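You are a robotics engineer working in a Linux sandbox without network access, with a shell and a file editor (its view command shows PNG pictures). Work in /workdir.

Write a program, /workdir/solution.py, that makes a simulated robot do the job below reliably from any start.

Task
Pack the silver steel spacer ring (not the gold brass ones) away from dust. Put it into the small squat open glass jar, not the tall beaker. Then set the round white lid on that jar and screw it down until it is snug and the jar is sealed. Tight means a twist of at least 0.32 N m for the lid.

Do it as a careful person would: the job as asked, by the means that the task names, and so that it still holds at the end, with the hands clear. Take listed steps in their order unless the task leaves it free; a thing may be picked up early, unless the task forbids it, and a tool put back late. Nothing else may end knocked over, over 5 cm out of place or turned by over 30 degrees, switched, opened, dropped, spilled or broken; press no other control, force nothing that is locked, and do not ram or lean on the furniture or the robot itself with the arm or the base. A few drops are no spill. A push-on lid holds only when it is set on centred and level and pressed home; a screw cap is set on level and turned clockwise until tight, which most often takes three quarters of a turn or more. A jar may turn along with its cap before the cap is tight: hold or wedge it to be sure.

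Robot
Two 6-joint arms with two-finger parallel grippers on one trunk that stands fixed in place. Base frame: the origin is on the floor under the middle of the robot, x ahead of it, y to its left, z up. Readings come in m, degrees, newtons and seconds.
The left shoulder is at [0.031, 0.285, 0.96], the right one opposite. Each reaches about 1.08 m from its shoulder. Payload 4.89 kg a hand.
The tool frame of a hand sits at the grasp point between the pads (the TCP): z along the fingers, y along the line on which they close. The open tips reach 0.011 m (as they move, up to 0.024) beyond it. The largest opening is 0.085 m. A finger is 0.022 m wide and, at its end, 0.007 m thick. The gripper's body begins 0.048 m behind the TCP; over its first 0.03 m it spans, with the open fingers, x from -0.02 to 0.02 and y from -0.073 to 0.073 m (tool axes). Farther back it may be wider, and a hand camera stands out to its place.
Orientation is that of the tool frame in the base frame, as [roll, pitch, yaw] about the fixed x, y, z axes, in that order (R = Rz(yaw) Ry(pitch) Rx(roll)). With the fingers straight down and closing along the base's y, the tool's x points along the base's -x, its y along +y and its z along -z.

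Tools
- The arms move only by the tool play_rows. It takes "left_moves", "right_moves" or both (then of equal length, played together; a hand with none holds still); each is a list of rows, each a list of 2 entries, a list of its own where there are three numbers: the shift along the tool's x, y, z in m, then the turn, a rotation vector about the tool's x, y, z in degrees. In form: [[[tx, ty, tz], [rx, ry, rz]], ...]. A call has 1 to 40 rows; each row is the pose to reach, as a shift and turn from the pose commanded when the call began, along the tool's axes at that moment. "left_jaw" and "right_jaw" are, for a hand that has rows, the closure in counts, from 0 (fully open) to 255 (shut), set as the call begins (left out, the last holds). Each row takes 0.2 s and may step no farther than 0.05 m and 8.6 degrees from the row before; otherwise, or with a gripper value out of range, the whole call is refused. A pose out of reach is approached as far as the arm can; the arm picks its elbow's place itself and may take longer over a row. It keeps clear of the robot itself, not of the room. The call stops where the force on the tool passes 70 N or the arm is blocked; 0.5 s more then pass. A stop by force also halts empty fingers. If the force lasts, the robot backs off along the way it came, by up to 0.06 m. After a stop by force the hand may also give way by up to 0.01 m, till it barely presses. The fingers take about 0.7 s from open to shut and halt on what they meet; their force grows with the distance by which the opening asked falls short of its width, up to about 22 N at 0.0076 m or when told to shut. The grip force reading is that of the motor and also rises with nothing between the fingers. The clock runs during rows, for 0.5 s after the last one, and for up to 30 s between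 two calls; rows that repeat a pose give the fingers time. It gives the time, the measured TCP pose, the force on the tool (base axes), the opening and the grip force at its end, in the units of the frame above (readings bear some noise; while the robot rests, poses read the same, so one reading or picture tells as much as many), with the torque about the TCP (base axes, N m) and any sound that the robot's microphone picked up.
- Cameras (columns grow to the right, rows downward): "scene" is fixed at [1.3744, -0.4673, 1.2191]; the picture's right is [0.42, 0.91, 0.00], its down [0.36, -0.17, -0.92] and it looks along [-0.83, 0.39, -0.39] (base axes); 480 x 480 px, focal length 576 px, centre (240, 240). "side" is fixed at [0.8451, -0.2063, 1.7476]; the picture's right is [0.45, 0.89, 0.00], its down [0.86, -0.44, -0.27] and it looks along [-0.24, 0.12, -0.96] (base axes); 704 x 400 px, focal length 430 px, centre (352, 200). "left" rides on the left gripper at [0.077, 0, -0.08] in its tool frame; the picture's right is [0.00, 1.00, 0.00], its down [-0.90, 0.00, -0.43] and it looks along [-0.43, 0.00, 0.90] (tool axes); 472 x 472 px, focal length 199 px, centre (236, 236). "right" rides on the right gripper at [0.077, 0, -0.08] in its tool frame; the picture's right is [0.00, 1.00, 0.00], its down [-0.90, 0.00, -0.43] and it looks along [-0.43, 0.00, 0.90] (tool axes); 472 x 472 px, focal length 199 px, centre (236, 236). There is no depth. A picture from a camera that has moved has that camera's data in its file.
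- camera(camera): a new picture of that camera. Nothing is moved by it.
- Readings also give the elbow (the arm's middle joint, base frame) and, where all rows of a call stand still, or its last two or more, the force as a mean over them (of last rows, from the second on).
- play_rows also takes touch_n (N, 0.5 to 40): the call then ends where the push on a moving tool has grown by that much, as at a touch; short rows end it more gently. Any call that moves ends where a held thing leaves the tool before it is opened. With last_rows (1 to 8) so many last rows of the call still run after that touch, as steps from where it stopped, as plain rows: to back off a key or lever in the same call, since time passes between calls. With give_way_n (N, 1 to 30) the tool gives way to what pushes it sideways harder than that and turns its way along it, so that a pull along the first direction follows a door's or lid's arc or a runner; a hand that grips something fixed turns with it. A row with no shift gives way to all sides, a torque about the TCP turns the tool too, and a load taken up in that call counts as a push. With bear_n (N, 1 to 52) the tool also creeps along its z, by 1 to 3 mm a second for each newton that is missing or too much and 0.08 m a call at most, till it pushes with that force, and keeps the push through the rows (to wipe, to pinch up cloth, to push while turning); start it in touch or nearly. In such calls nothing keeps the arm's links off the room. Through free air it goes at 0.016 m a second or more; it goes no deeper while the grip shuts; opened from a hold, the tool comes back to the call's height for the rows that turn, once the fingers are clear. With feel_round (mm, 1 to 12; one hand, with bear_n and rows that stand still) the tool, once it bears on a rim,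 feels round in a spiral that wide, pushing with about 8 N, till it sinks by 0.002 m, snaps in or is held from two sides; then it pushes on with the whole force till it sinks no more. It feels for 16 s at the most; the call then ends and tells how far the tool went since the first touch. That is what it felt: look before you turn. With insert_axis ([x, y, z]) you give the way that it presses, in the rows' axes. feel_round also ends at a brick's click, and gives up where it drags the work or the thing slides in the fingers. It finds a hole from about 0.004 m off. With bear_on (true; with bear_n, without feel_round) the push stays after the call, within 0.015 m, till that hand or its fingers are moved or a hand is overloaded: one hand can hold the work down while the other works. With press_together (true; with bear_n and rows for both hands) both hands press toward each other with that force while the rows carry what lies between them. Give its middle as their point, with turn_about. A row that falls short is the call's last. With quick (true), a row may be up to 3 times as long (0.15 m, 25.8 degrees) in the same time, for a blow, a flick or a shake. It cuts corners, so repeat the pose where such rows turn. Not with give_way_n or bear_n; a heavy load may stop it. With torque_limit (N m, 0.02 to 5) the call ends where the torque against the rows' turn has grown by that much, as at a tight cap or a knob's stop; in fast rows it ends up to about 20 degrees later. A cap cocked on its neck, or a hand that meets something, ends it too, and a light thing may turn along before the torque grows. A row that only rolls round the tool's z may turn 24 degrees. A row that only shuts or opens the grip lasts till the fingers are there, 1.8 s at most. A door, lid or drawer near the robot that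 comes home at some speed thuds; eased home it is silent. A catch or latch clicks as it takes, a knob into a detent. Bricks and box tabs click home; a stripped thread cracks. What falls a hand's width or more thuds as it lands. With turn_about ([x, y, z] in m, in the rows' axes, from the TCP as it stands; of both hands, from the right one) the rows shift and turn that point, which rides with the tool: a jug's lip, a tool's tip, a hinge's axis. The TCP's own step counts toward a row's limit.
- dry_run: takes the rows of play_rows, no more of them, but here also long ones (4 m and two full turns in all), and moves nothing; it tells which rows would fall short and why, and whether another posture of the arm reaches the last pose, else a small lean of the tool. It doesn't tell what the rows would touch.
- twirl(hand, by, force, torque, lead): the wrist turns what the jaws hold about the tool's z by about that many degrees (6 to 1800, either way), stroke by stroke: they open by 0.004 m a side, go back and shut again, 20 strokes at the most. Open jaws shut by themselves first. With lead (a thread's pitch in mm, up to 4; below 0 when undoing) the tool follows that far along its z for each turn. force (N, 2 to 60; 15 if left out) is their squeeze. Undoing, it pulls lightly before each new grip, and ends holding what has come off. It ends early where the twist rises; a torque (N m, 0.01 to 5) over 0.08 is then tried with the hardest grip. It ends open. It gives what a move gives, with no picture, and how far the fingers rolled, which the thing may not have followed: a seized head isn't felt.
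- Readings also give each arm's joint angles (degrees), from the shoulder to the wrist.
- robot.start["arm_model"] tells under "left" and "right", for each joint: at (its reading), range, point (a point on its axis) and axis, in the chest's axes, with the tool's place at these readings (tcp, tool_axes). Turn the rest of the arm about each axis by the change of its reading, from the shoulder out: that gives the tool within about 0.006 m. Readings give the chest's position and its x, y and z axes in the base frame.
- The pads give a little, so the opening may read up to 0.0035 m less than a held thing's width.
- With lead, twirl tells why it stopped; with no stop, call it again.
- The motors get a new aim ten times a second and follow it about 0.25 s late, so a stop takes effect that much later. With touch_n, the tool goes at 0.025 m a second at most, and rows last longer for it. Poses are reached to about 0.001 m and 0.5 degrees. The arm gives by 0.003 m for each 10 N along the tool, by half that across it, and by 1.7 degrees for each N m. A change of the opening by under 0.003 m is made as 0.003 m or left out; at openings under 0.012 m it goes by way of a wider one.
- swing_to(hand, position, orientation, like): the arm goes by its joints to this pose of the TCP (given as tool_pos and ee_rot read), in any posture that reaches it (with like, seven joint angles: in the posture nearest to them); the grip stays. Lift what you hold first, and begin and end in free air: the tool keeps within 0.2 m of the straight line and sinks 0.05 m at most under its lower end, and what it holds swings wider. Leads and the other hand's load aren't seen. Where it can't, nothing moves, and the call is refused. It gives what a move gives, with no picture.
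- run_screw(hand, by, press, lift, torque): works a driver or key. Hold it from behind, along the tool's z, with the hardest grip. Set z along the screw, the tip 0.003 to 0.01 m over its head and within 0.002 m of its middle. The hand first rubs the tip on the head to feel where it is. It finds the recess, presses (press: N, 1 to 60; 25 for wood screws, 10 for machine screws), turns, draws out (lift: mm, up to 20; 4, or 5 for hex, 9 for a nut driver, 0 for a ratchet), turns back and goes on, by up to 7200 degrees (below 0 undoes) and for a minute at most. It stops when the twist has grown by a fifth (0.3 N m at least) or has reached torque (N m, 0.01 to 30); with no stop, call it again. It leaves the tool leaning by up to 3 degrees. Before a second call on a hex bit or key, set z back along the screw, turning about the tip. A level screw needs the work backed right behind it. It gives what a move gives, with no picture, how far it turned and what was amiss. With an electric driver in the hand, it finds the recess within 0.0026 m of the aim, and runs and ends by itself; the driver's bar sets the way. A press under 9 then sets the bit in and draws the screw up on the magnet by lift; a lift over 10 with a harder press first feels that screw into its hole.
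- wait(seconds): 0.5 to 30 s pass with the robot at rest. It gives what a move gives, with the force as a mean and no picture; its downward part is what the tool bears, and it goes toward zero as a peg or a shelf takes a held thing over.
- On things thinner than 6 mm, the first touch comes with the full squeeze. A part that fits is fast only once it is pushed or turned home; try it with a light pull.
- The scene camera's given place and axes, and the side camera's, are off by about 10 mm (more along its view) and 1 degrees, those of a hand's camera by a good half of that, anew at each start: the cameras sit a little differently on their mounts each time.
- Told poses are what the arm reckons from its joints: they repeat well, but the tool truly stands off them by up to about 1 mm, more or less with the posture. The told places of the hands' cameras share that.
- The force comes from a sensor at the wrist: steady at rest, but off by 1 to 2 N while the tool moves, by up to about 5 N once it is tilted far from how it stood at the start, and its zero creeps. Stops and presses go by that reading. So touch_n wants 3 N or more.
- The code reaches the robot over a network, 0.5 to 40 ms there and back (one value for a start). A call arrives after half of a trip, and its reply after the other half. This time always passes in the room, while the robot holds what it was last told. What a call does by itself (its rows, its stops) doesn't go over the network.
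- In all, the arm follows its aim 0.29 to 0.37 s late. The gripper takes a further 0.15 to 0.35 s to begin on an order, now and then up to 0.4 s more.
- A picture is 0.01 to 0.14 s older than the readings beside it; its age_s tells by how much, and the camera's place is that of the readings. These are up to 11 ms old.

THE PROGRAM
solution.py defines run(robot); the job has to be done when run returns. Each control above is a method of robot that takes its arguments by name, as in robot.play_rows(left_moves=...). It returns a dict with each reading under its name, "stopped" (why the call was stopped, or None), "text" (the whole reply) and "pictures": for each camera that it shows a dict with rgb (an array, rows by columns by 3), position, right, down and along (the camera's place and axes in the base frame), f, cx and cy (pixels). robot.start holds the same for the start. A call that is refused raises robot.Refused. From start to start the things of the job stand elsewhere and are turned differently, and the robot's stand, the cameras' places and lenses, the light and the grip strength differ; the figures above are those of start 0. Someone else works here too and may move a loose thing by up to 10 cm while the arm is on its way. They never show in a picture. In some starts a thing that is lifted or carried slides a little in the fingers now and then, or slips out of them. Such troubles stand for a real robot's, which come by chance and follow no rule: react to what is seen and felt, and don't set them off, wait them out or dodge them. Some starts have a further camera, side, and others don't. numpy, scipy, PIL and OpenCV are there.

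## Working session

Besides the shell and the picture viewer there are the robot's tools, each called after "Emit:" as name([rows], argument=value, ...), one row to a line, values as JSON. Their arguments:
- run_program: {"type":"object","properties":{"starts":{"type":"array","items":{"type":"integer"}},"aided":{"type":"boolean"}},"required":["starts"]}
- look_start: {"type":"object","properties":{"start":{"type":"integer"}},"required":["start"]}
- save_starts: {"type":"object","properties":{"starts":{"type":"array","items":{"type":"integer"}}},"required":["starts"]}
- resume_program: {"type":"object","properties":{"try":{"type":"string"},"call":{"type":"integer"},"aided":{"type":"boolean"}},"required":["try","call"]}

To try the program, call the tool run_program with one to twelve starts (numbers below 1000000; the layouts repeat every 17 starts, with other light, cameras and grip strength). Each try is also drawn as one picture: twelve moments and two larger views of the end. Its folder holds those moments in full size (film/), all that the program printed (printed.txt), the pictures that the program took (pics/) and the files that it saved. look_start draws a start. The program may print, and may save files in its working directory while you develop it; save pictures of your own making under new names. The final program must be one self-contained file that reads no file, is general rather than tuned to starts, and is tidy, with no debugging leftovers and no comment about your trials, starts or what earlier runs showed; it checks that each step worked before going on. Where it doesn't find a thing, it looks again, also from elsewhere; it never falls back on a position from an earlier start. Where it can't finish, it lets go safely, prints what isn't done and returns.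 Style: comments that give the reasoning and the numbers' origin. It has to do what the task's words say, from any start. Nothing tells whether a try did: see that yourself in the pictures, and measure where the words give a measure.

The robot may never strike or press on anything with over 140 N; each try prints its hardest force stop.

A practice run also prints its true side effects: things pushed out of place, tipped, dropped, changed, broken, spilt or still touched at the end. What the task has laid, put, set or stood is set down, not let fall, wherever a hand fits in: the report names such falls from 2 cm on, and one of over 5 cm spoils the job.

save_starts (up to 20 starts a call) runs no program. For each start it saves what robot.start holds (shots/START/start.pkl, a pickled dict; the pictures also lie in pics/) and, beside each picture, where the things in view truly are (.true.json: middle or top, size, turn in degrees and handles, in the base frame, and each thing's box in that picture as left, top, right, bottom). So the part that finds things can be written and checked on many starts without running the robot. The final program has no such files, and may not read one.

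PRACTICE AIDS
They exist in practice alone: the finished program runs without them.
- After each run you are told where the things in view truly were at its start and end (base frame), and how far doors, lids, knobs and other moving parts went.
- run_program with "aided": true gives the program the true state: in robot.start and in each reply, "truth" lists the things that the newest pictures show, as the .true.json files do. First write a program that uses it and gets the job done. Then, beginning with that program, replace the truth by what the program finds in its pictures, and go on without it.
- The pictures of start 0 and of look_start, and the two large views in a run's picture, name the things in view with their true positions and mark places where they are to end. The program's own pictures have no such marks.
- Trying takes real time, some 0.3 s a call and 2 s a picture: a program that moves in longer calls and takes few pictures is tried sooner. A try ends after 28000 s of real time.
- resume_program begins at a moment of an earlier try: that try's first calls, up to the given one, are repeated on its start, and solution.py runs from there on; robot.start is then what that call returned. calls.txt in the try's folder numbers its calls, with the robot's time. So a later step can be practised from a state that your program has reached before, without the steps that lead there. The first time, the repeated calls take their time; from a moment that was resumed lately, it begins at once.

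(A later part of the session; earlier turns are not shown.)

```bash
cd /workdir && cat src/c_arm.py
```

```text
# ---------------------------------------------------------------------------------------- arms

def fingertip(opening):
    """How far the tips reach beyond the TCP: the fingers swing forward as they close."""
    return np.interp(opening, (0.0, 0.032, 0.045, 0.052, 0.065, OPEN),
                     (0.0238, 0.0234, 0.0217, 0.0205, 0.0174, 0.0107))


def hand_spheres(opening):
    """Spheres (x, y, z, radius) in the tool frame that fill the gripper and its camera."""
    pad, tip = opening / 2, fingertip(opening)
    finger = [(x, pad + 0.0035, tip - back, 0.004) for x in (-0.007, 0, 0.007) for back in (0.004, 0.011, 0.018)]
    finger += [(x, pad + out, tip - back, radius) for x in (-0.005, 0.005) for out, back, radius in
               ((0.007, 0.027, 0.007), (0.013, 0.039, 0.010), (0.019, 0.052, 0.012))]
    finger += [(0, pad / 2 + 0.032, -0.06, 0.017), (0, pad / 4 + 0.042, -0.085, 0.017), (0, 0.015, -0.068, 0.02)]
    finger += [(-0.04, 0.007, z, 0.014) for z in (-0.093, -0.105)]                     # connector box
    finger += [(x, 0.011, z, 0.016) for x, z in ((0.073, -0.095), (0.092, -0.086))]    # camera
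    body = [(0.05, 0, -0.11, 0.02), (0, 0, -0.115, 0.038), (0, 0, -0.15, 0.04), (0, 0, -0.19, 0.045)]
    return np.array(finger + [(x, -y, z, radius) for x, y, z, radius in finger] + body)


class Arm:
    """One arm: its kinematics (the link lengths are those of arm_model) and its motions."""

    def __init__(self, robot, name):
        self.robot, self.name = robot, name
        self.side = 1 if name == "right" else -1
        model = robot.start["arm_model"][name]
        self.base = np.array(robot.start["chest position"]) + model["point"][0]
        self.limits = np.delete(model["range"], 2, axis=0)       # the third joint is a dummy
        self.flipped = False           # wrist folded over the top, to hold the tool nearly level
        self.opening = OPEN            # where the jaws came to rest; self.width is the newest reading
        self.shut = False
        self.load = None
        self.pose = np.zeros(6)
        self.read(robot.start)

    def read(self, reply):
        frame = Rotation.from_euler("xyz", reply[self.name + "_ee_rot"], degrees=True).as_matrix()
        self.pose = pose_of(reply[self.name + "_tool_pos"], frame, self.pose[3])
        self.width = reply[self.name + "_width"]
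        self.force = np.array(reply[self.name + "_ft_force"])
        self.twist = reply[self.name + "_ft_torque"][2]
        return reply["stopped"]

    def bearing(self, place):
        """The heading from this arm's base to a place."""
        return heading(place[:2] - self.base[:2])

    def span(self, place):
        return np.linalg.norm(place[:2] - self.base[:2])

    def posture(self, pose, flipped):
        """The joint angles for a pose and the corners of the arm's links; None if out of reach."""
        frame, flip = axes(pose), -1 if flipped else 1
        along = frame[:, 2]
        wrist = pose[:3] - 0.242 * along
        if self.span(wrist) < 0.2:
            return None
        swing = self.bearing(wrist) - np.degrees(np.arcsin(self.side * 0.134 / self.span(wrist)))
        ahead, inward = direction(swing), self.side * direction(swing + 90)
        pitch = np.arctan2(-flip * along @ ahead, -flip * along[2])
        link = ahead * np.cos(pitch) - UP * np.sin(pitch)
        knuckle = wrist - 0.1 * link
        out, rise = (knuckle - self.base) @ ahead, knuckle[2] - self.base[2]
        cosine = (out ** 2 + rise ** 2 - 0.425 ** 2 - 0.392 ** 2) / (2 * 0.425 * 0.392)
        if abs(cosine) > 1:
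            return None
        bend = np.arccos(cosine)
        shoulder = np.arctan2(out, rise) - np.arctan2(0.392 * np.sin(bend), 0.425 + 0.392 * cosine)
        roll = np.arctan2(np.cross(link, along) @ frame[:, 0], -link @ frame[:, 0])
        joints = np.r_[self.side * swing, np.degrees([shoulder, bend, shoulder + bend - pitch,
                                                      flip * np.arccos(along @ inward), self.side * roll])]
        joints[3] = (joints[3] + 76) % 360 - 76                  # into the middle of its range
        margin = np.array([8, 8, 5 if flipped else 12, 8, 8, 6])  # a straight elbow is imprecise
        if (joints < self.limits[:, 0] + margin).any() or (joints > self.limits[:, 1] - margin).any():
            return None
        elbow = self.base + 0.425 * (ahead * np.sin(shoulder) + UP * np.cos(shoulder))
        return joints, (self.base + 0.138 * inward, elbow + 0.138 * inward, elbow,
                        knuckle - 0.134 * inward, knuckle, wrist)

    def spheres(self, pose, flipped, opening, load=None):
        """The arm, the hand and its load as spheres in the base frame; None if out of reach."""
        posture = self.posture(pose, flipped)
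        if posture is None:
            return None
        corners, frame = posture[1], axes(pose)
        hand = hand_spheres(opening)
        parts = [np.c_[hand[:, :3] @ frame.T + pose[:3], hand[:, 3]]]
        for a, b, count in zip(corners, corners[1:], (6, 2, 7, 3, 3)):
            parts.append(np.c_[np.linspace(a, b, count + 1)[1:], np.full(count, 0.06)])
        if load:
            thing, foot = load[:2]
            parts.append([(*(pose[:3] + frame @ foot + (thing.radius - 0.006) * direction(angle) + height * UP), 0.007)
                          for angle in range(0, 360, 45) for height in np.arange(0.006, thing.height, 0.012)])
        return np.concatenate(parts)

    def now(self):
        """The spheres of the arm as it stands; of the hand alone if a joint is near its limit."""
        spheres = self.spheres(self.pose, self.flipped, self.opening)
        return np.array([[*(self.pose[:3] + 0.12 * UP), 0.15]]) if spheres is None else spheres

    def play(self, rows, **options):
        return self.read(self.robot.play_rows(**{self.name + "_moves": rows}, **options))

    def move(self, *targets, step=0.04, **options):
        """Go through poses in straight lines. Returns why it stopped early, or None."""
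        path = between([self.pose, *targets], step, 8)
        path += [path[-1]] * 2                                   # comes to rest, for sharp pictures
        for first in range(0, len(path), 38):
            start, frame = self.pose[:3], axes(self.pose)
            batch = path[first:first + 38]
            rows = [[list(frame.T @ (pose[:3] - start)),
                     list(Rotation.from_matrix(frame.T @ axes(pose)).as_rotvec(degrees=True))] for pose in batch]
            self.pose = batch[len(batch) // 2]                   # wherever it ends, the yaw is near this
            stopped = self.play(rows, **options)
            if stopped:
                return stopped
        return None

    def go(self, *targets, **options):
        """A move that has to arrive."""
        stopped = self.move(*targets, **options)
        if not stopped and np.linalg.norm(self.pose[:3] - targets[-1][:3]) > 0.002:
            stopped = self.move(targets[-1], **options)          # a long move may not have settled
        if stopped or np.linalg.norm(self.pose[:3] - targets[-1][:3]) > 0.004:
            raise Hitch(f"the {self.name} arm stopped short ({stopped})")

    def swing(self, pose, flipped):
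        """Go to a pose by the joints, which lets the wrist fold the other way."""
        reply = self.robot.swing_to(
            hand=self.name, position=list(pose[:3]), like=list(np.insert(self.posture(pose, flipped)[0], 2, 0)),
            orientation=list(Rotation.from_matrix(axes(pose)).as_euler("xyz", degrees=True)))
        self.pose, self.flipped = pose, reply[self.name + "_joint angles"][5] < 0
        if self.read(reply) or self.flipped != flipped:
            raise Hitch(f"the {self.name} wrist did not fold over")

    def jaws(self, opening):
        self.play([[[0, 0, 0], [0, 0, 0]]], **{self.name + "_jaw": int(round(255 * (1 - opening / OPEN)))})
        self.opening, self.shut = opening or self.width, opening == 0

    def grips(self, thing):
        """Whether the jaws rest on something as wide as this thing; the pads give by up to 3.5 mm."""
        least = SPACER.height if thing is ON_EDGE else 2 * thing.radius
        return least - 0.0045 < self.width < 2 * thing.radius + 0.002

    def take_up(self, thing, foot):
        """Note that the jaws hold a thing whose foot is at this point; they have centred it."""
        self.load = Load(thing, axes(self.pose).T @ (foot - self.pose[:3]) * (1, 0, 1), -self.pose[5], self.width)

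    def has_load(self):
        """Whether the jaws still rest where they took the load, or on the spacer in another way."""
        return abs(self.width - self.load.width) < 0.003 or self.load.thing is ON_EDGE and self.grips(ON_EDGE)

    def foot(self):
        return self.pose[:3] + axes(self.pose) @ self.load.foot

    def feel_down(self, pose, slack):
        """Sink onto a pose until something is touched, or slack beyond it.

        Returns how far above the pose the touch came, or None. The last stretch goes at 5 mm a
        second, so that the arm's lag adds only a few newtons to the 4 N that count as a touch.
        """
        near = shifted(pose, (slack + 0.002) * UP)
        stopped = self.pose[2] > near[2] and self.move(near, step=0.004, touch_n=5)
        # Lag and the arm's give make a touch tell some 3 mm of commanded way after it happens.
        stopped = stopped or self.move(shifted(pose, -(slack + 0.003) * UP), step=0.001, touch_n=4)
        return self.pose[2] - pose[2] if stopped else None
```

```bash
cd /workdir && sed -n 1,390p src/d_job.py
```

```text
# ------------------------------------------------------------------------------ moving, looking

def apart(first, second):
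    """The least gap between two sets of spheres."""
    return (cdist(first[:, :3], second[:, :3]) - first[:, 3:] - second[:, 3]).min()


class Workplace:
    """Both arms at the bench: clear ways through the room, and the search for the things."""

    def __init__(self, robot):
        self.robot = robot
        self.arms = Arm(robot, "left"), Arm(robot, "right")
        self.bench = Bench()
        self.wanted = [SPACER, LID, JAR]           # what to watch for in every scan
        self.hints = []                            # (promise, thing, place) not yet seen from close
        self.scanned = []
        self.was_bare = None                       # the map's free cells before anything was lifted

    def other(self, arm):
        return self.arms[arm is self.arms[0]]

    def gap(self, arm, pose, opening, flipped=False, load=None, without=None, avoid=None):
        """The room that the arm has in a pose; -1 if it is out of reach or cuts into the bench."""
        bench, spheres = self.bench, arm.spheres(pose, flipped, opening, load)
        if spheres is None:
            return -1
        # Only the hand that holds the jar may hang below the bench top, and only beyond its edge.
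        low = spheres[spheres[:, 2] - spheres[:, 3] < bench.z - 0.002]
        if len(low) and not (flipped and (bench.inland[bench.grid.index(low)] < -low[:, 3] - 0.008).all()):
            return -1
        room = bench.clearance(spheres, without)
        return room if avoid is None else min(room, apart(spheres, avoid))

    def drawn_in(self, arm, pose):
        """The pose, moved toward the arm's base as far as it takes to be in reach (15 cm at most)."""
        for _ in range(30):
            if arm.posture(pose, arm.flipped):
                break
            pose = shifted(pose, -0.005 * direction(arm.bearing(pose)))
        return pose

    def cross(self, arm, target, least):
        """Go to a pose along a straight track, at the height `least` or, where the map asks for
        it, as much higher as leaves 15 mm to spare (less near an end that has less itself).

        Nothing in the map overhangs, so going straight up or down is as clear as its lower end.
        """
        avoid = self.other(arm).now()

        def room(pose, z):
            pose = self.drawn_in(arm, np.r_[pose[:2], z, pose[3:]])
            return self.gap(arm, pose, arm.opening, arm.flipped, arm.load, avoid=avoid)

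        ends = [(end, max(0.003, room(end, end[2]))) for end in (arm.pose, target)]
        track = [arm.pose] + between([arm.pose, np.r_[target[:2], arm.pose[2], target[3:]]], 0.02, 8)
        levels = []
        for pose in track:
            spare = min(0.015, *(own + 0.2 * np.linalg.norm(pose[:2] - end[:2]) - 0.001 for end, own in ends))
            rooms = {}
            for z in self.bench.z + np.arange(least, 0.45, 0.015):
                rooms[z] = room(pose, z)
                if rooms[z] > spare:
                    break
            levels.append(max(rooms, key=rooms.get))
        # Ramps of 45 degrees begin a step early, since the lagging arm cuts corners.
        levels[0], levels[-1] = max(levels[0], arm.pose[2] - 0.02), max(levels[-1], target[2] - 0.02)
        steps = abs(np.subtract.outer(np.arange(len(track)), np.arange(len(track))))
        levels = (levels - 0.02 * np.maximum(steps - 1, 0)).max(1)
        if min(map(room, track, levels)) < 0.001:
            raise Hitch(f"no clear way for the {arm.name} arm")
        track = [np.r_[pose[:2], z, pose[3:]] for pose, z in zip(track, levels)]
        arm.go(*(self.drawn_in(arm, pose) for pose in between([arm.pose, *track, target], 0.03, 8.1)))

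    def rest_pose(self, arm, avoid):
        """A place to wait: drawn in, above all that is mapped and away from the spheres `avoid`."""
        poses = [np.r_[(arm.base + reach * direction(-arm.side * outward))[:2], self.bench.z + 0.33, 0, 0, 0]
                 for outward in (0, 20, -20, 40) for reach in (0.42, 0.34)]
        return max(poses, key=lambda pose: min(0.06, self.gap(arm, pose, OPEN, avoid=avoid)))

    def fold(self, arm, flipped):
        """Refold the wrist. The hand swings wide, so it is done at the place of rest."""
        rest = self.rest_pose(arm, self.other(arm).now())
        yaw = arm.bearing(rest)
        level = np.r_[rest[:3] + 0.16 * direction(yaw), yaw + 180, 0, 70]
        self.cross(arm, rest if flipped else level, 0.23)
        arm.swing(level if flipped else rest, flipped)

    def park(self, arm, avoid):
        if arm.flipped:
            self.fold(arm, False)
        rest = self.rest_pose(arm, avoid)
        if np.linalg.norm(arm.pose[:3] - rest[:3]) > 0.01:
            self.cross(arm, rest, 0.23)

    def travel(self, arm, target, flipped=False):
        """Take an arm to a pose anywhere, after the other one has made way.

        An empty hand keeps above the tallest things on the bench, mapped or not. A load goes no
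        higher than it has to, which keeps a fall short.
        """
        spheres, other = arm.spheres(target, flipped, arm.opening), self.other(arm)
        if spheres is None:
            raise Hitch(f"out of the {arm.name} arm's reach")
        if not other.load:
            self.park(other, np.r_[spheres, arm.now()])
        if arm.flipped != flipped:
            self.fold(arm, flipped)
        self.cross(arm, target, arm.pose[2] - arm.foot()[2] + LIFT if arm.load else 0.23)

    def snap(self, arm):
        picture = self.robot.camera(camera=arm.name)["pictures"][arm.name]
        return View(picture, self.bench.mounts[arm.name], arm.opening, arm.load is not None)

    def views_from(self, arm, poses):
        views = []
        for pose in poses:
            arm.go(pose)
            views.append(self.snap(arm))
        return views

    def digest(self, views, centre, reach):
        """Calibrate on a scan, map it, and note what in it looks like a thing of the job."""
        bench = self.bench
        if not bench.calibrate(views):
            return
        bench.chart(views, centre, np.concatenate([arm.now() for arm in self.arms]))
        for thing in self.wanted:
            for score, place in sightings(thing, views, bench.z, centre, reach, 0.0015):
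                # The post holders are rings like the spacer, but more than twice as tall.
                cells = bench.grid.distance(place) < thing.radius
                low = np.median(bench.heights[cells]) < thing.height + 0.011
                # What has tumbled lies where nothing lay before.
                new = thing not in (ON_EDGE, UPTURNED) or self.was_bare[cells].mean() > 0.7
                # The jar's wall is as dark as the spacer's side.
                new &= thing is not ON_EDGE or np.linalg.norm(place - bench.places.get(JAR, place)) > 0.036
                if score > 0.6 * thing.sure and low and new:
                    self.hints.append((min(score / thing.sure, 1.5), thing, place))

    def survey(self):
        """A first look from where the hands start, which is known to be free, leaning outward."""
        bench = self.bench
        starts = [arm.pose[:3] + 0.04 * UP for arm in self.arms]
        for outward in (0, 45):
            for arm, start in zip(self.arms, starts):
                arm.jaws(OPEN)
                pose = np.r_[start, -arm.side * outward, 0, -25]
                # Parallel views give distances whatever the camera's mount; two unequal
                # baselines rule out a match with the neighbouring hole.
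                views = self.views_from(arm, [shifted(pose, (0, -arm.side * y, 0)) for y in (0.07, 0.05, 0)])
                if bench.z is None:
                    bench.guess_level(views[1], views[::2])
                if bench.z is not None and bench.calibrate(views):
                    views = self.views_from(arm, [spun(pose, angle) for angle in range(-105, 106, 35)])
                    self.digest(views, start + 0.2 * direction(pose[3]), 0.55)
                arm.go(np.r_[start, 0, 0, 0])
            if bench.views:
                return
        raise Stuck("no bench in view")

    def scan(self, place):
        """Look at a place from all round, by rolling the hand about an axis that points at it."""
        self.scanned.append(place)
        self.hints = [hint for hint in self.hints if np.linalg.norm(hint[2] - place) > 0.06]
        arms = [arm for arm in self.arms if arm.load] or sorted(self.arms, key=lambda arm: arm.span(place))
        for arm, height, tilt in ((arm, height, tilt) for arm in arms
                                  for height in (0.23, 0.28, 0.33) for tilt in (0, 10, 20, 30, 40)):
            yaw = arm.bearing(place)
            eye = np.r_[place, self.bench.z + height] - height * np.tan(np.radians(tilt)) * direction(yaw)
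            poses = [spun(np.r_[eye, yaw, 0, -tilt], angle) for angle in range(-140, 141, 35)]
            if all(self.gap(arm, pose, OPEN, load=arm.load) > 0.015 for pose in poses):
                if not arm.load:
                    arm.jaws(OPEN)
                poses = poses[::-1] if arm.pose[3] > yaw else poses
                self.travel(arm, poses[0])
                views = self.views_from(arm, poses)
                self.digest(views, place, 0.42)
                return views
        return None

    def unexplored(self):
        """The unscanned part of the bench that is nearest to the things seen so far, or None."""
        bench = self.bench
        cells = bench.grid.place(np.argwhere(bench.inland[::5, ::5] > 0.07) * 5)
        cells = cells[cdist(cells, [arm.base[:2] for arm in self.arms]).min(1) < 1.0]
        if self.scanned:
            cells = cells[cdist(cells, self.scanned).min(1) > 0.2]
        middle = np.mean(list(bench.places.values()) or [arm.pose[:2] for arm in self.arms], 0)
        return cells[np.linalg.norm(cells - middle, axis=1).argmin()] if len(cells) else None

    def search(self, forms, place):
        """Scan a place, and enter the first of a thing's forms that is clearly seen near it."""
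        views, bench = self.scan(place), self.bench
        near = [hint for hint in self.hints if hint[1] in forms and np.linalg.norm(hint[2] - place) <= 0.06]
        self.hints = [hint for hint in self.hints if not any(hint is entry for entry in near)]
        for _, thing, hinted in sorted(near, key=lambda hint: (forms.index(hint[1]), -hint[0])):
            for score, spot in sightings(thing, views, bench.z, hinted, 0.01, 0.00075)[:1]:
                if score > thing.sure:
                    bench.put(thing, spot)
                    self.hints = [hint for hint in self.hints if hint[1] not in forms]
                    return

    def locate(self, thing):
        """The form in which a thing is on the map. If it is not, scan likely places, then new ground."""
        forms, attempt = forms_of(thing), 0
        while not any(form in self.bench.places for form in forms):
            hints = [hint for hint in self.hints if hint[1] in forms]
            promise, _, place = max(hints, key=lambda hint: hint[0], default=(0, None, None))
            if promise < 0.85 and (place is None or attempt % 2) and self.unexplored() is not None:
                place = self.unexplored()
            attempt += 1
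            if place is None or attempt > 14:
                raise Stuck(f"the {thing.name} was not found")
            self.search(forms, place)
        return next(form for form in forms if form in self.bench.places)

    def find(self, thing):
        return self.bench.places[self.locate(thing)]

    def forget(self, thing, place):
        """A thing is not where it was thought to be; the search for it begins at this place."""
        self.bench.places.pop(thing, None)
        self.hints = [hint for hint in self.hints if hint[1] not in forms_of(thing)]
        self.hints.append((2.0, thing, np.array(place[:2])))
        self.scanned = []

    def viewpoint(self, arm, pose, thing, flipped):
        """A pose above the given one from which the camera has a clear view of a thing, or None.

        A view is the more exact the nearer and the steeper it is.
        """
        top = np.r_[self.bench.places[thing], self.bench.z + thing.edges[0][1]]
        # The mask's last rows lie 25 and 31 degrees off the tool's axis, its gap reaches to 62.
        limit = 24 if arm.load else 60 if arm.opening == OPEN else 30
        avoid, choices = self.other(arm).now() if self.other(arm).load else None, []
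        for rise in np.arange(0.08 if flipped else 0.035, 0.25, 0.015):
            for back in (0, 0.025, 0.05, 0.075):
                eye = shifted(above(pose, rise), back * direction(pose[3]))
                ray = top - eye[:3] - axes(eye) @ CAMERA
                length, (aside, _, ahead) = np.linalg.norm(ray), axes(eye).T @ ray
                if np.degrees(np.arctan2(-aside, ahead) + (thing.radius + 0.003) / length) < limit:
                    choices.append((length ** 3 / ray[2] ** 2 + back / 2, rise, eye, ray))
        for _, rise, eye, ray in sorted(choices, key=lambda choice: choice[0]):
            cone = np.array([[*(top - part * ray), 0.004 + 0.6 * thing.radius * (1 - part)]
                             for part in np.linspace(0.05, 0.9, 40)])
            room = [self.gap(arm, place, arm.opening, flipped, arm.load, avoid=avoid)
                    for place in (eye, above(pose, rise))]
            if self.bench.clearance(cone, thing) > 0 and room[0] > 0.008 and room[1] > 0:
                return eye
        return None

    def sight(self, arm, pose, thing, flipped=False):
        """Go above a pose, with a last look at the thing there. Returns the pose as that look
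        corrects it, or None if the thing has gone. The level hand's look is too flat to correct by."""
        place, eye = self.bench.places[thing], self.viewpoint(arm, pose, thing, flipped)
        self.travel(arm, above(pose, 0.08) if eye is None else eye, flipped)
        if eye is not None:
            seen = sightings(thing, [self.snap(arm)], self.bench.z, place, 0.008, 0.0005)
            if not seen or seen[0][0] < 0.65 * thing.sure:
                self.forget(thing, place)
                return None
            if not flipped:
                self.bench.put(thing, seen[0][1])
                pose = shifted(pose, np.r_[seen[0][1] - place, 0])
            arm.go(above(pose, eye[2] - pose[2]), step=0.02)
        return pose

    def back_off(self, arm, rise):
        """Leave along the line of approach."""
        arm.go(*(self.drawn_in(arm, above(arm.pose, part)) for part in (0.015, (0.015 + rise) / 2, rise)), step=0.02)

    def is_free(self, spot):
        """Whether all else is at least 6 cm from a place, which leaves room for the fingers."""
        return self.bench.clearance(np.array([[*spot, self.bench.z + 0.01, 0]]), CAPPED) > 0.06

    def free_spots(self, near):
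        """Bare places for a thing, 2 cm apart and 4.5 cm from the bench's edge, the nearest first."""
        spots = self.bench.grid.place(np.argwhere(self.bench.inland[::5, ::5] > 0.045) * 5)
        return filter(self.is_free, spots[np.argsort(np.linalg.norm(spots - near[:2], axis=1))[:1500]])


# ----------------------------------------------------------------------------------------- job

class Job(Workplace):
    """The steps of the task, each of which checks its own result."""

    PLAY = 0.011           # the jaws open this much wider than a thing to go round it
    HOLD_HEIGHT = 0.021    # of the pads that hold the jar; its wall is straight up to 3 cm
    STROKE = 70            # the turn of the lid in one grip; more would bring the hands together

    def __init__(self, robot):
        super().__init__(robot)
        self.lid_fell_by_jar = False
        self.jar_home = None                       # where the jar stood before it was carried

    def pinch(self, thing, place, yaw, tilt, height=0.0):
        """The pose for a thing at a place with its foot at a height, pinched at the fingertips.

        A tilted hand holds it near the pads' lower corner, where they reach farthest down.
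        """
        pose = np.r_[np.zeros(3), yaw, 0, -tilt]
        frame, tip = axes(pose), fingertip(2 * thing.radius)
        pose[:2] = place - (frame @ (0.008 * np.clip(tilt / 35, -1, 1), 0, tip))[:2]
        pose[2] = self.bench.z + height + thing.grip - (frame @ (0.011 * np.sign(tilt), 0, tip))[2]
        return pose

    def best_pinch(self, arm, thing, place, tilt, height, without):
        """The pinch with most room along its line of approach: (room up to 15 mm, pose)."""
        best = -1, None
        for angle in sorted(range(-165, 166, 5), key=abs):
            pose = self.pinch(thing, place, arm.bearing(place) - 9 * arm.side + angle, tilt, height)
            room = 0.015
            for rise in (0, 0.08, 0.015, 0.035, 0.055):
                if room > best[0] + 0.0005:
                    room = min(room, self.gap(arm, above(pose, rise), 2 * thing.radius + self.PLAY, without=without))
            if room > best[0] + 0.0005:
                best = room, pose
        return best

    def plan_carry(self, thing, target, height):
        """The arm and pinch for taking a thing to a place, or None. The hand keeps its tilt on
        the way, so that the thing stays level; 10 degrees of tilt are worth 1.5 mm of room."""
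        place, best, plan = self.bench.places[thing], -0.008, None
        for tilt in (0, 10, 20, -10, 30, -20, 40):
            for arm in sorted(self.arms, key=lambda arm: max(arm.span(place), arm.span(target))):
                if 0.015 - 0.00015 * abs(tilt) > best:
                    room, pose = self.best_pinch(arm, thing, place, tilt, 0, thing)
                    if room > -0.003:
                        room = min(room, self.best_pinch(arm, thing, target, tilt, height, JAR if height else thing)[0])
                    if room > -0.003 and room - 0.00015 * abs(tilt) > best:
                        best, plan = room - 0.00015 * abs(tilt), (arm, pose)
        return plan

    def grasp(self, arm, thing, pose):
        """Pinch a thing on the bench. Beside a flat one the open tips first touch the bench, which
        shows that they stand on either side of it and tells their height."""
        bench, width = self.bench, 2 * thing.radius
        arm.jaws(width + self.PLAY)
        pose = self.sight(arm, pose, thing)
        if pose is None:
            raise Hitch(f"the {thing.name} has been moved")
        place, slack = bench.places[thing], 0.003 if bench.felt else 0.007
        self.forget(thing, place)
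        if thing is CAPPED:
            error = None if arm.move(above(pose, 0.015), pose, step=0.005, touch_n=5) else 0
        elif arm.move(above(pose, 0.015), step=0.005, touch_n=5):
            error = None
        else:
            drop = thing.grip + (fingertip(width) - fingertip(arm.opening)) * -axes(pose)[2, 2]
            error = arm.feel_down(shifted(pose, -drop * UP), slack)
        if error is None or error > slack:
            raise Hitch(f"the fingers did not come down beside the {thing.name}")
        arm.go(shifted(pose, error * UP), step=0.004)
        arm.jaws(0)
        if not arm.grips(thing):
            raise Hitch(f"the jaws missed the {thing.name}")
        arm.take_up(thing, np.r_[place, bench.z + error])
        if not bench.felt:
            bench.felt_at(bench.z + error)

    def pick(self, arm, thing, pose):
        self.grasp(arm, thing, pose)
        self.back_off(arm, LIFT)

    def pose_for_load(self, arm, place, height, without):
        """The pose that stands the load level at a height over a place."""
        thing, foot, tilt, _ = arm.load
        pose = self.best_pinch(arm, thing, place, tilt, height, without)[1]
        if pose is None:
            raise Hitch(f"the {arm.name} hand cannot bring the {thing.name} there")
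        return np.r_[np.r_[place, self.bench.z + height] - axes(pose) @ foot, pose[3:]]

    def check_load(self, arm):
        if not arm.has_load():
            raise Hitch(f"the {arm.load.thing.name} slipped out")

    def release(self, arm, rise):
        arm.jaws(OPEN if arm.flipped else 2 * arm.load.thing.radius + self.PLAY)
        arm.load = None
        self.back_off(arm, rise)

    def set_down(self, arm, spot):
        """Stand the load on the bench; the jaws open only once it bears there."""
        thing = arm.load.thing
        pose = self.pose_for_load(arm, spot, 0, None)
        self.travel(arm, shifted(pose, LIFT * UP))
        if arm.feel_down(pose, 0.004) is None:
            arm.feel_down(shifted(pose, -0.012 * UP), 0.006)
```

```bash
cd /workdir && sed -n 390,760p src/d_job.py
```

```text
            arm.feel_down(shifted(pose, -0.012 * UP), 0.006)
        self.check_load(arm)
        self.bench.put(thing, arm.foot()[:2])
        self.release(arm, 0.07)

    def carry(self, thing, spot):
        """Move a thing to another place on the bench; False if no arm can."""
        plan = self.plan_carry(thing, spot, 0)
        if plan:
            self.pick(plan[0], thing, plan[1])
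            self.set_down(plan[0], spot)
        return plan is not None

    def bring_over_jar(self, thing, height):
        """Fetch a thing and hold it 15 mm above the pose that puts its foot at a height on the
        jar's axis. Returns the arm and that pose."""
        plan = self.plan_carry(thing, self.find(JAR), height)
        if plan is None:
            self.relay(thing)
            plan = self.plan_carry(thing, self.find(JAR), height)
        if plan is None:
            self.forget(thing, self.find(thing))
            raise Hitch(f"no way to take the {thing.name} to the jar")
        arm = plan[0]
        self.pick(arm, thing, plan[1])
        for _ in range(3):
            pose = self.sight(arm, self.pose_for_load(arm, self.find(JAR), height, JAR), JAR)
            self.check_load(arm)
            if pose is not None:
                arm.go(above(pose, 0.015), step=0.005, touch_n=5)
                return arm, pose
        raise Hitch("the jar is not where it was seen")

    def relay(self, thing):
        """No arm reaches both a thing and the jar: set it down where the jar's arm can take it."""
        place, jar = self.bench.places[thing], self.bench.places[JAR]
        spots = [spot for spot in self.free_spots((place + jar) / 2)
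                 if max(arm.span(spot) for arm in self.arms) < 0.95][:40:8]
        any(self.carry(thing, spot) for spot in spots)

    def pack(self):
        """Put the spacer in the jar. The fingers are too wide for its mouth, so they go down to
        the rim, with the spacer already in the neck, and open there."""
        bench, spacer, jar = self.bench, self.locate(SPACER), self.find(JAR)
        if self.was_bare is None:
            self.was_bare = (bench.heights == 0) & (bench.inland > 0)
            self.wanted.append(ON_EDGE)
        if np.linalg.norm(bench.places[spacer] - jar) > JAR.radius:
            arm, pose = self.bring_over_jar(spacer, JAR.height - spacer.grip)
            jar = bench.places[JAR]
            # Shut on the spacer's flat faces, the fingers would fit the mouth and feel no rim.
            error = arm.feel_down(pose, 0.006) if arm.width > 0.02 else 0
            self.check_load(arm)
            if error is None or error > 0.003:
                self.back_off(arm, 0.04)
                self.forget(JAR, jar)
                raise Hitch("the spacer did not enter the jar's mouth")
            arm.go(shifted(pose, (max(error, 0) + 0.001) * UP), step=0.004)
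            self.release(arm, 0.05)
            # From nearly straight above, the camera looks in through the mouth.
            eye = shifted(arm.pose, np.r_[jar - (arm.pose[:3] + axes(arm.pose) @ CAMERA)[:2], 0] / 2)
            if self.gap(arm, eye, arm.opening) > 0.01:
                arm.go(eye)
            seen = sightings(SPACER, [self.snap(arm)], bench.z + JAR_FLOOR, jar, 0.014, 0.0005)
            if not seen or seen[0][0] < 0.8 * SPACER.sure:
                self.forget(SPACER, jar)
                raise Hitch("the spacer is not seen in the jar")
        bench.places.pop(spacer, None)
        self.wanted = [LID, JAR]

    def quarter_turns(self, place, yaw):
        """The poses for turning the lid over at a place, for each of the two quarter turns.

        The hand pitches from 35 degrees, camera down, to -55. The lid's corners swing on a radius
        of 23 mm, so its middle goes up to 28 mm. In between, the lid stands on its edge.
        """
        middle = np.r_[place, self.bench.z + LID.height / 2]
        first, last = self.pinch(LID, place, yaw, 35), self.pinch(LID, place, yaw, -55)
        raised, standing = (0.028 - LID.height / 2) * UP, (LID.radius - LID.height / 2) * UP
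        up = [shifted(pitched(first, -angle, middle), raised) for angle in np.linspace(0, 90, 16)]
        down = [shifted(pitched(last, angle, middle), raised) for angle in np.linspace(90, 0, 16)]
        return ([first, *up, shifted(up[-1], standing - raised)],
                [shifted(down[0], standing - raised), *down, last])

    def turn_over(self):
        """Turn an upturned lid, on the nearest spot that has room for the swinging hand."""
        place = self.bench.places[UPTURNED]
        for spot in chain([place], islice(self.free_spots(place), 0, 600, 5)):
            for arm in sorted(self.arms, key=lambda arm: arm.span(spot)):
                for angle in sorted(range(-150, 151, 15), key=lambda angle: abs(abs(angle) - 90)):
                    first, second = self.quarter_turns(spot, arm.bearing(spot) + angle)
                    poses = [first[-1], above(first[0], 0.08), second[-1], above(second[-1], 0.07), *first[::2]]
                    if (all(self.gap(arm, pose, OPEN, without=UPTURNED) > 0.008 for pose in poses)
                            and (spot is place or self.carry(UPTURNED, spot))):
                        self.grasp(arm, UPTURNED, first[0])
                        shift = arm.pose[:3] - first[0][:3]
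                        return self.roll_lid(arm, *([shifted(pose, shift) for pose in way] for way in (first, second)))
        raise Stuck("no room to turn the lid over")

    def roll_lid(self, arm, first, second):
        """Carry out the quarter turns. The open fingers stay on both sides of the standing lid."""
        for way in first, second:
            if way is second:
                arm.go(*(shifted(pose, way[0][:3] - way[1][:3]) for pose in way[-2:0:-1]))
                arm.jaws(0)
                if not arm.grips(LID):
                    raise Hitch("the lid fell over")
            arm.go(*way[1:-1], step=0.01)
            arm.feel_down(way[-1], 0.003)
            arm.jaws(2 * LID.radius + self.PLAY)
            arm.load = None
        self.back_off(arm, 0.07)

    def lid_lies_seated(self):
        """The lid slipped out beside the jar: feel with shut fingers whether it lies on the mouth.

        True if it fell right onto the thread. Lying there in any other way, it is taken off.
        """
        jar, bench = self.bench.places[JAR], self.bench
        choices = [(*self.best_pinch(arm, LID, jar, tilt, JAR.height, JAR), arm)
                   for tilt in (0, 10, 20, 30) for arm in self.arms]
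        _, pose, arm = max(choices, key=lambda choice: round(choice[0], 3))
        if pose is None:
            return False
        arm.jaws(0)
        self.travel(arm, above(pose, 0.045))
        # Shut tips reach 2 mm farther, so in this pose they would be 1 mm above the jar's rim.
        touched = arm.move(shifted(pose, 0.045 * UP), shifted(pose, -0.006 * UP), step=0.0015, touch_n=4)
        top = arm.pose[2] - pose[2] + JAR.height + 0.001
        self.back_off(arm, 0.04)
        self.lid_fell_by_jar = False
        if not touched or abs(top - CAPPED.height) < 0.002:
            return bool(touched)
        arm.jaws(0.07)
        arm.move(above(pose, 0.015), pose, step=0.004, touch_n=5)
        arm.jaws(0)
        if arm.width > 0.008:
            arm.take_up(LID, np.r_[jar, bench.z + JAR.height - 0.012])     # it may hang that far in
            self.back_off(arm, 0.035)
        raise Hitch("the lid lay askew on the jar")

    def seat(self, arm, pose):
        """Lower the lid until it rests on the thread; False if it stays on the rim, 6 mm higher.

        It has only about a millimetre of play. Rubbed over the rim it would drag the light jar
        along, so it hops over a honeycomb of points, farthest along the pads, where the jaws have
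        not centred it.
        """
        comb = [0.0012 * (i + j / 2) + 0.00104j * j for i in range(-6, 7) for j in range(-3, 4)]
        first = None
        for hop in sorted(comb, key=lambda hop: np.hypot(hop.real, 1.4 * hop.imag))[:40]:
            spot = shifted(pose, abs(hop) * direction(pose[3] + np.angle(hop, deg=True)))
            if first is not None:
                arm.go(shifted(arm.pose, 0.002 * UP), shifted(spot, (first + 0.002) * UP))
            error = arm.feel_down(spot, 0.007)
            self.check_load(arm)
            if error is None:
                return False
            first = error if first is None else first
            if error < max(0.003, first - 0.004):
                return True
        return False

    def cover(self):
        """Set the lid on the jar, and see that it stays there."""
        bench = self.bench
        if not (self.lid_fell_by_jar and self.lid_lies_seated()):
            if self.locate(LID) is UPTURNED:
                self.turn_over()
                if self.locate(LID) is UPTURNED:
                    raise Hitch("the lid still lies open side up")
            self.wanted = [LID, UPTURNED, JAR]
            arm, pose = self.bring_over_jar(LID, LID_SEAT)
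            if not self.seat(arm, pose):
                self.back_off(arm, 0.04)
                self.forget(JAR, bench.places[JAR])
                raise Hitch("the lid did not settle on the jar")
            self.release(arm, 0.06)
        self.wanted = [CAPPED]
        bench.put(CAPPED, bench.places.pop(JAR))

    def stroke_start(self, top, holder, hold, place):
        """The pose in which the upper hand begins a stroke, or None. Its camera keeps to the far
        side from the holding hand, whose own camera stands up beside the jar."""
        height = self.bench.z + LID_SEAT + LID.grip + fingertip(2 * LID.radius)
        avoid = holder.spheres(hold, True, 2 * JAR.radius)
        for offset in (0, 12, -12):
            middle = top.bearing(place) + wrap(hold[3] + offset - top.bearing(place))
            poses = [np.r_[place, height + rise, middle + part * self.STROKE, 0, 0]
                     for rise in (0, 0.06) for part in (0.5, 0, -0.5)]
            if all(self.gap(top, pose, 2 * LID.radius + self.PLAY, without=CAPPED, avoid=avoid) > 0.002
                   for pose in poses):
                return poses[0]
        return None

    def plan_hands(self, place, tilt=70):
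        """For the jar at a place: the holding arm, its pose and the other hand's, or None.

        The holding hand has its camera on top and its tips 5 mm beyond the jar's axis. Tilted
        by 70 degrees, its fingers stay below the lid and its body above the bench.
        """
        for top in sorted(self.arms, key=lambda arm: arm.span(place)):
            holder = self.other(top)
            for angle in sorted(range(-70, 71, 10), key=abs):
                hold = np.r_[place, self.bench.z + self.HOLD_HEIGHT, holder.bearing(place) + 180 + angle, 0, tilt]
                hold = shifted(hold, -0.015 * axes(hold)[:, 2])
                if all(self.gap(holder, shifted(hold, rise * UP), OPEN, True, without=CAPPED) > 0.008
                       for rise in (0, 0.04, 0.08)):
                    start = self.stroke_start(top, holder, hold, place)
                    if start is not None:
                        return holder, hold, start
        return None

    def edge_spot(self):
        """The place along the bench's edge that a level hand reaches best; the jar stands as far
        in as the reach of 1.08 m allows, with its middle 2 to 4.5 cm from the edge."""
        inland = cv2.GaussianBlur(self.bench.inland, (0, 0), 8)        # the edge is straight
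        cells = (inland > 0.02) & (inland < 0.045)
        spots = self.bench.grid.place(np.argwhere(cells))
        far = cdist(spots, [arm.base[:2] for arm in self.arms]).max(1)
        order = np.argsort(far - 2 * inland[cells] + (far > 1.08))
        return next(filter(self.is_free, spots[order]))

    def bring_jar_between_hands(self):
        """Plan the two hands' poses; where both cannot reach the jar, first carry it to where they can.

        A level hand reaches 6 cm farther than a tilted one, but fits only at the bench's edge.
        """
        jar = self.find(CAPPED)
        plan = self.plan_hands(jar) or self.plan_hands(jar, 95)
        if plan:
            return plan
        if self.jar_home is None:
            self.jar_home = jar
        for spot in self.free_spots(jar):
            spans = sorted(arm.span(spot) for arm in self.arms)
            plan = spans[0] < 0.9 and spans[1] < 1.0 and self.plan_hands(spot)     # 2 cm within reach
            if plan and self.carry(CAPPED, spot):
                return plan
        self.scan(self.edge_spot())
        spot = self.edge_spot()
        plan = self.plan_hands(spot, 95)
        if plan and self.carry(CAPPED, spot):
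            return plan
        raise Hitch("no way to bring both hands to the jar")

    def screw(self, top, start):
        """Turn the lid clockwise, stroke by stroke, until the wrist feels the twist aimed for.

        The hand sinks with the thread. It goes fast while the lid runs freely (0.04 N m), then in
        steps of 4 degrees, about 0.08 N m each, reading the twist at rest after each step.
        """
        zero, turned, seated_at, peak = top.twist, 0.0, None, 0.0
        for _ in range(14):
            top.jaws(0)
            if not top.grips(LID):
                raise Hitch("the upper hand missed the lid")
            while peak < SNUG and top.pose[3] > start[3] - self.STROKE + 2:
                before = top.pose[3]
                angle = min(before - start[3] + self.STROKE, 4 if seated_at is not None else self.STROKE)
                angles = np.linspace(0, angle, int(angle / 6) + 2)[1:]
                rows = [[[0, 0, PITCH * part / 360], [0, 0, part]] for part in np.r_[angles, angle]]
                stopped = top.play(rows, torque_limit=0.12 if seated_at is None else 0.5)
                turned += before - top.pose[3]
                peak = max(peak, top.twist - zero)
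                if seated_at is None and (stopped or peak > 0.12):
                    seated_at = turned
                # Far past the seat with no more twist, the jar or the lid turns in the fingers.
                if seated_at is not None and turned > seated_at + 100:
                    break
            top.jaws(2 * LID.radius + self.PLAY)
            if peak >= SNUG or (seated_at is not None and turned > seated_at + 100):
                break
            top.go(shifted(start, -min(PITCH * turned / 360, 0.003) * UP))
        return turned, peak

    def seal(self):
        """Hold the jar, which would otherwise turn with its lid, and screw the lid down."""
        bench = self.bench
        holder, hold, start = self.bring_jar_between_hands()
        top = self.other(holder)
        holder.jaws(OPEN)
        hold = self.sight(holder, hold, CAPPED, flipped=True)
        if hold is None:
            raise Hitch("the jar has been moved")
        jar = bench.places[CAPPED]
        blocked = holder.move(hold, step=0.005, touch_n=6)
        if not blocked:
            holder.jaws(0)
        if blocked or not holder.grips(CAPPED):
            self.forget(CAPPED, jar)
            raise Hitch("the holding hand missed the jar")
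        holder.take_up(CAPPED, np.r_[jar, bench.z])
        bench.put(CAPPED, holder.foot()[:2])

        top.jaws(OPEN)
        start = self.sight(top, np.r_[bench.places[CAPPED], start[2:]], CAPPED)
        if start is None:
            raise Hitch("the lid is not seen on the jar")
        top.jaws(2 * LID.radius + self.PLAY)
        top.go(start, step=0.005, touch_n=5)
        turned, peak = self.screw(top, start)
        if peak < 1.15 * TIGHT:
            raise Hitch(f"the lid took only {peak:.2f} N m")
        print(f"The spacer is in the jar; the lid was turned {turned:.0f} degrees, to {peak:.2f} N m.")

    def put_back(self):
        """Return the jar if it was carried off, and see that it stands there."""
        while self.jar_home is not None and np.linalg.norm(self.find(CAPPED) - self.jar_home) > 0.015:
            if not self.carry(CAPPED, self.jar_home):
                raise Stuck("the jar's place cannot be reached")

    def let_go(self):
        """Leave both hands empty and lifted; whatever they still carry is set down first."""
        for arm in sorted(self.arms, key=lambda arm: arm.flipped):
            if arm.load and not arm.has_load():
                self.forget(arm.load.thing, arm.foot())
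                if arm.load.thing is LID and JAR in self.bench.places:
                    self.lid_fell_by_jar = np.linalg.norm(arm.foot()[:2] - self.bench.places[JAR]) < 0.07
                arm.load = None
            if arm.load and arm.flipped:
                self.park(self.other(arm), arm.now())
                self.release(arm, 0.09)
            elif arm.load:
                thing, _, tilt, _ = arm.load
                spot = next(spot for spot in self.free_spots(arm.pose)
                            if self.best_pinch(arm, thing, spot, tilt, 0, None)[0] > 0.01)
                self.set_down(arm, spot)
                self.forget(thing, spot)           # whatever went wrong may have upset it
            else:
                if arm.shut:
                    arm.jaws(OPEN if arm.flipped else min(OPEN, max(arm.width, 0.02) + self.PLAY))
                if arm.pose[2] < self.bench.z + 0.1:
                    self.back_off(arm, self.bench.z + 0.13 - arm.pose[2])

    def insist(self, step):
        """Do a step; after a hitch, put things in order and begin it again."""
        for _ in range(8):
            try:
                self.let_go()
                return step()
            except (Hitch, self.robot.Refused) as hitch:
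                print(f"Once more: {hitch}")
        raise Stuck("eight attempts failed")

    def withdraw(self):
        """Empty the hands and take them away from the bench."""
        try:
            if self.bench.z is not None:
                self.let_go()
                for arm in self.arms:
                    self.park(arm, self.other(arm).now())
        except (Hitch, Stuck, self.robot.Refused) as trouble:
            print(f"The hands stay where they are: {trouble}")


def run(robot):
    job = Job(robot)
    steps = [("putting the spacer in the jar", job.pack), ("setting the lid on", job.cover),
             ("screwing the lid tight", job.seal), ("putting the jar back", job.put_back)]
    try:
        job.survey()
        while steps:
            job.insist(steps[0][1])
            steps.pop(0)
    except (Hitch, Stuck, robot.Refused) as trouble:
        print(f"Stopped: {trouble}. Not done: {', '.join(name for name, _ in steps)}.")
    job.withdraw()
```

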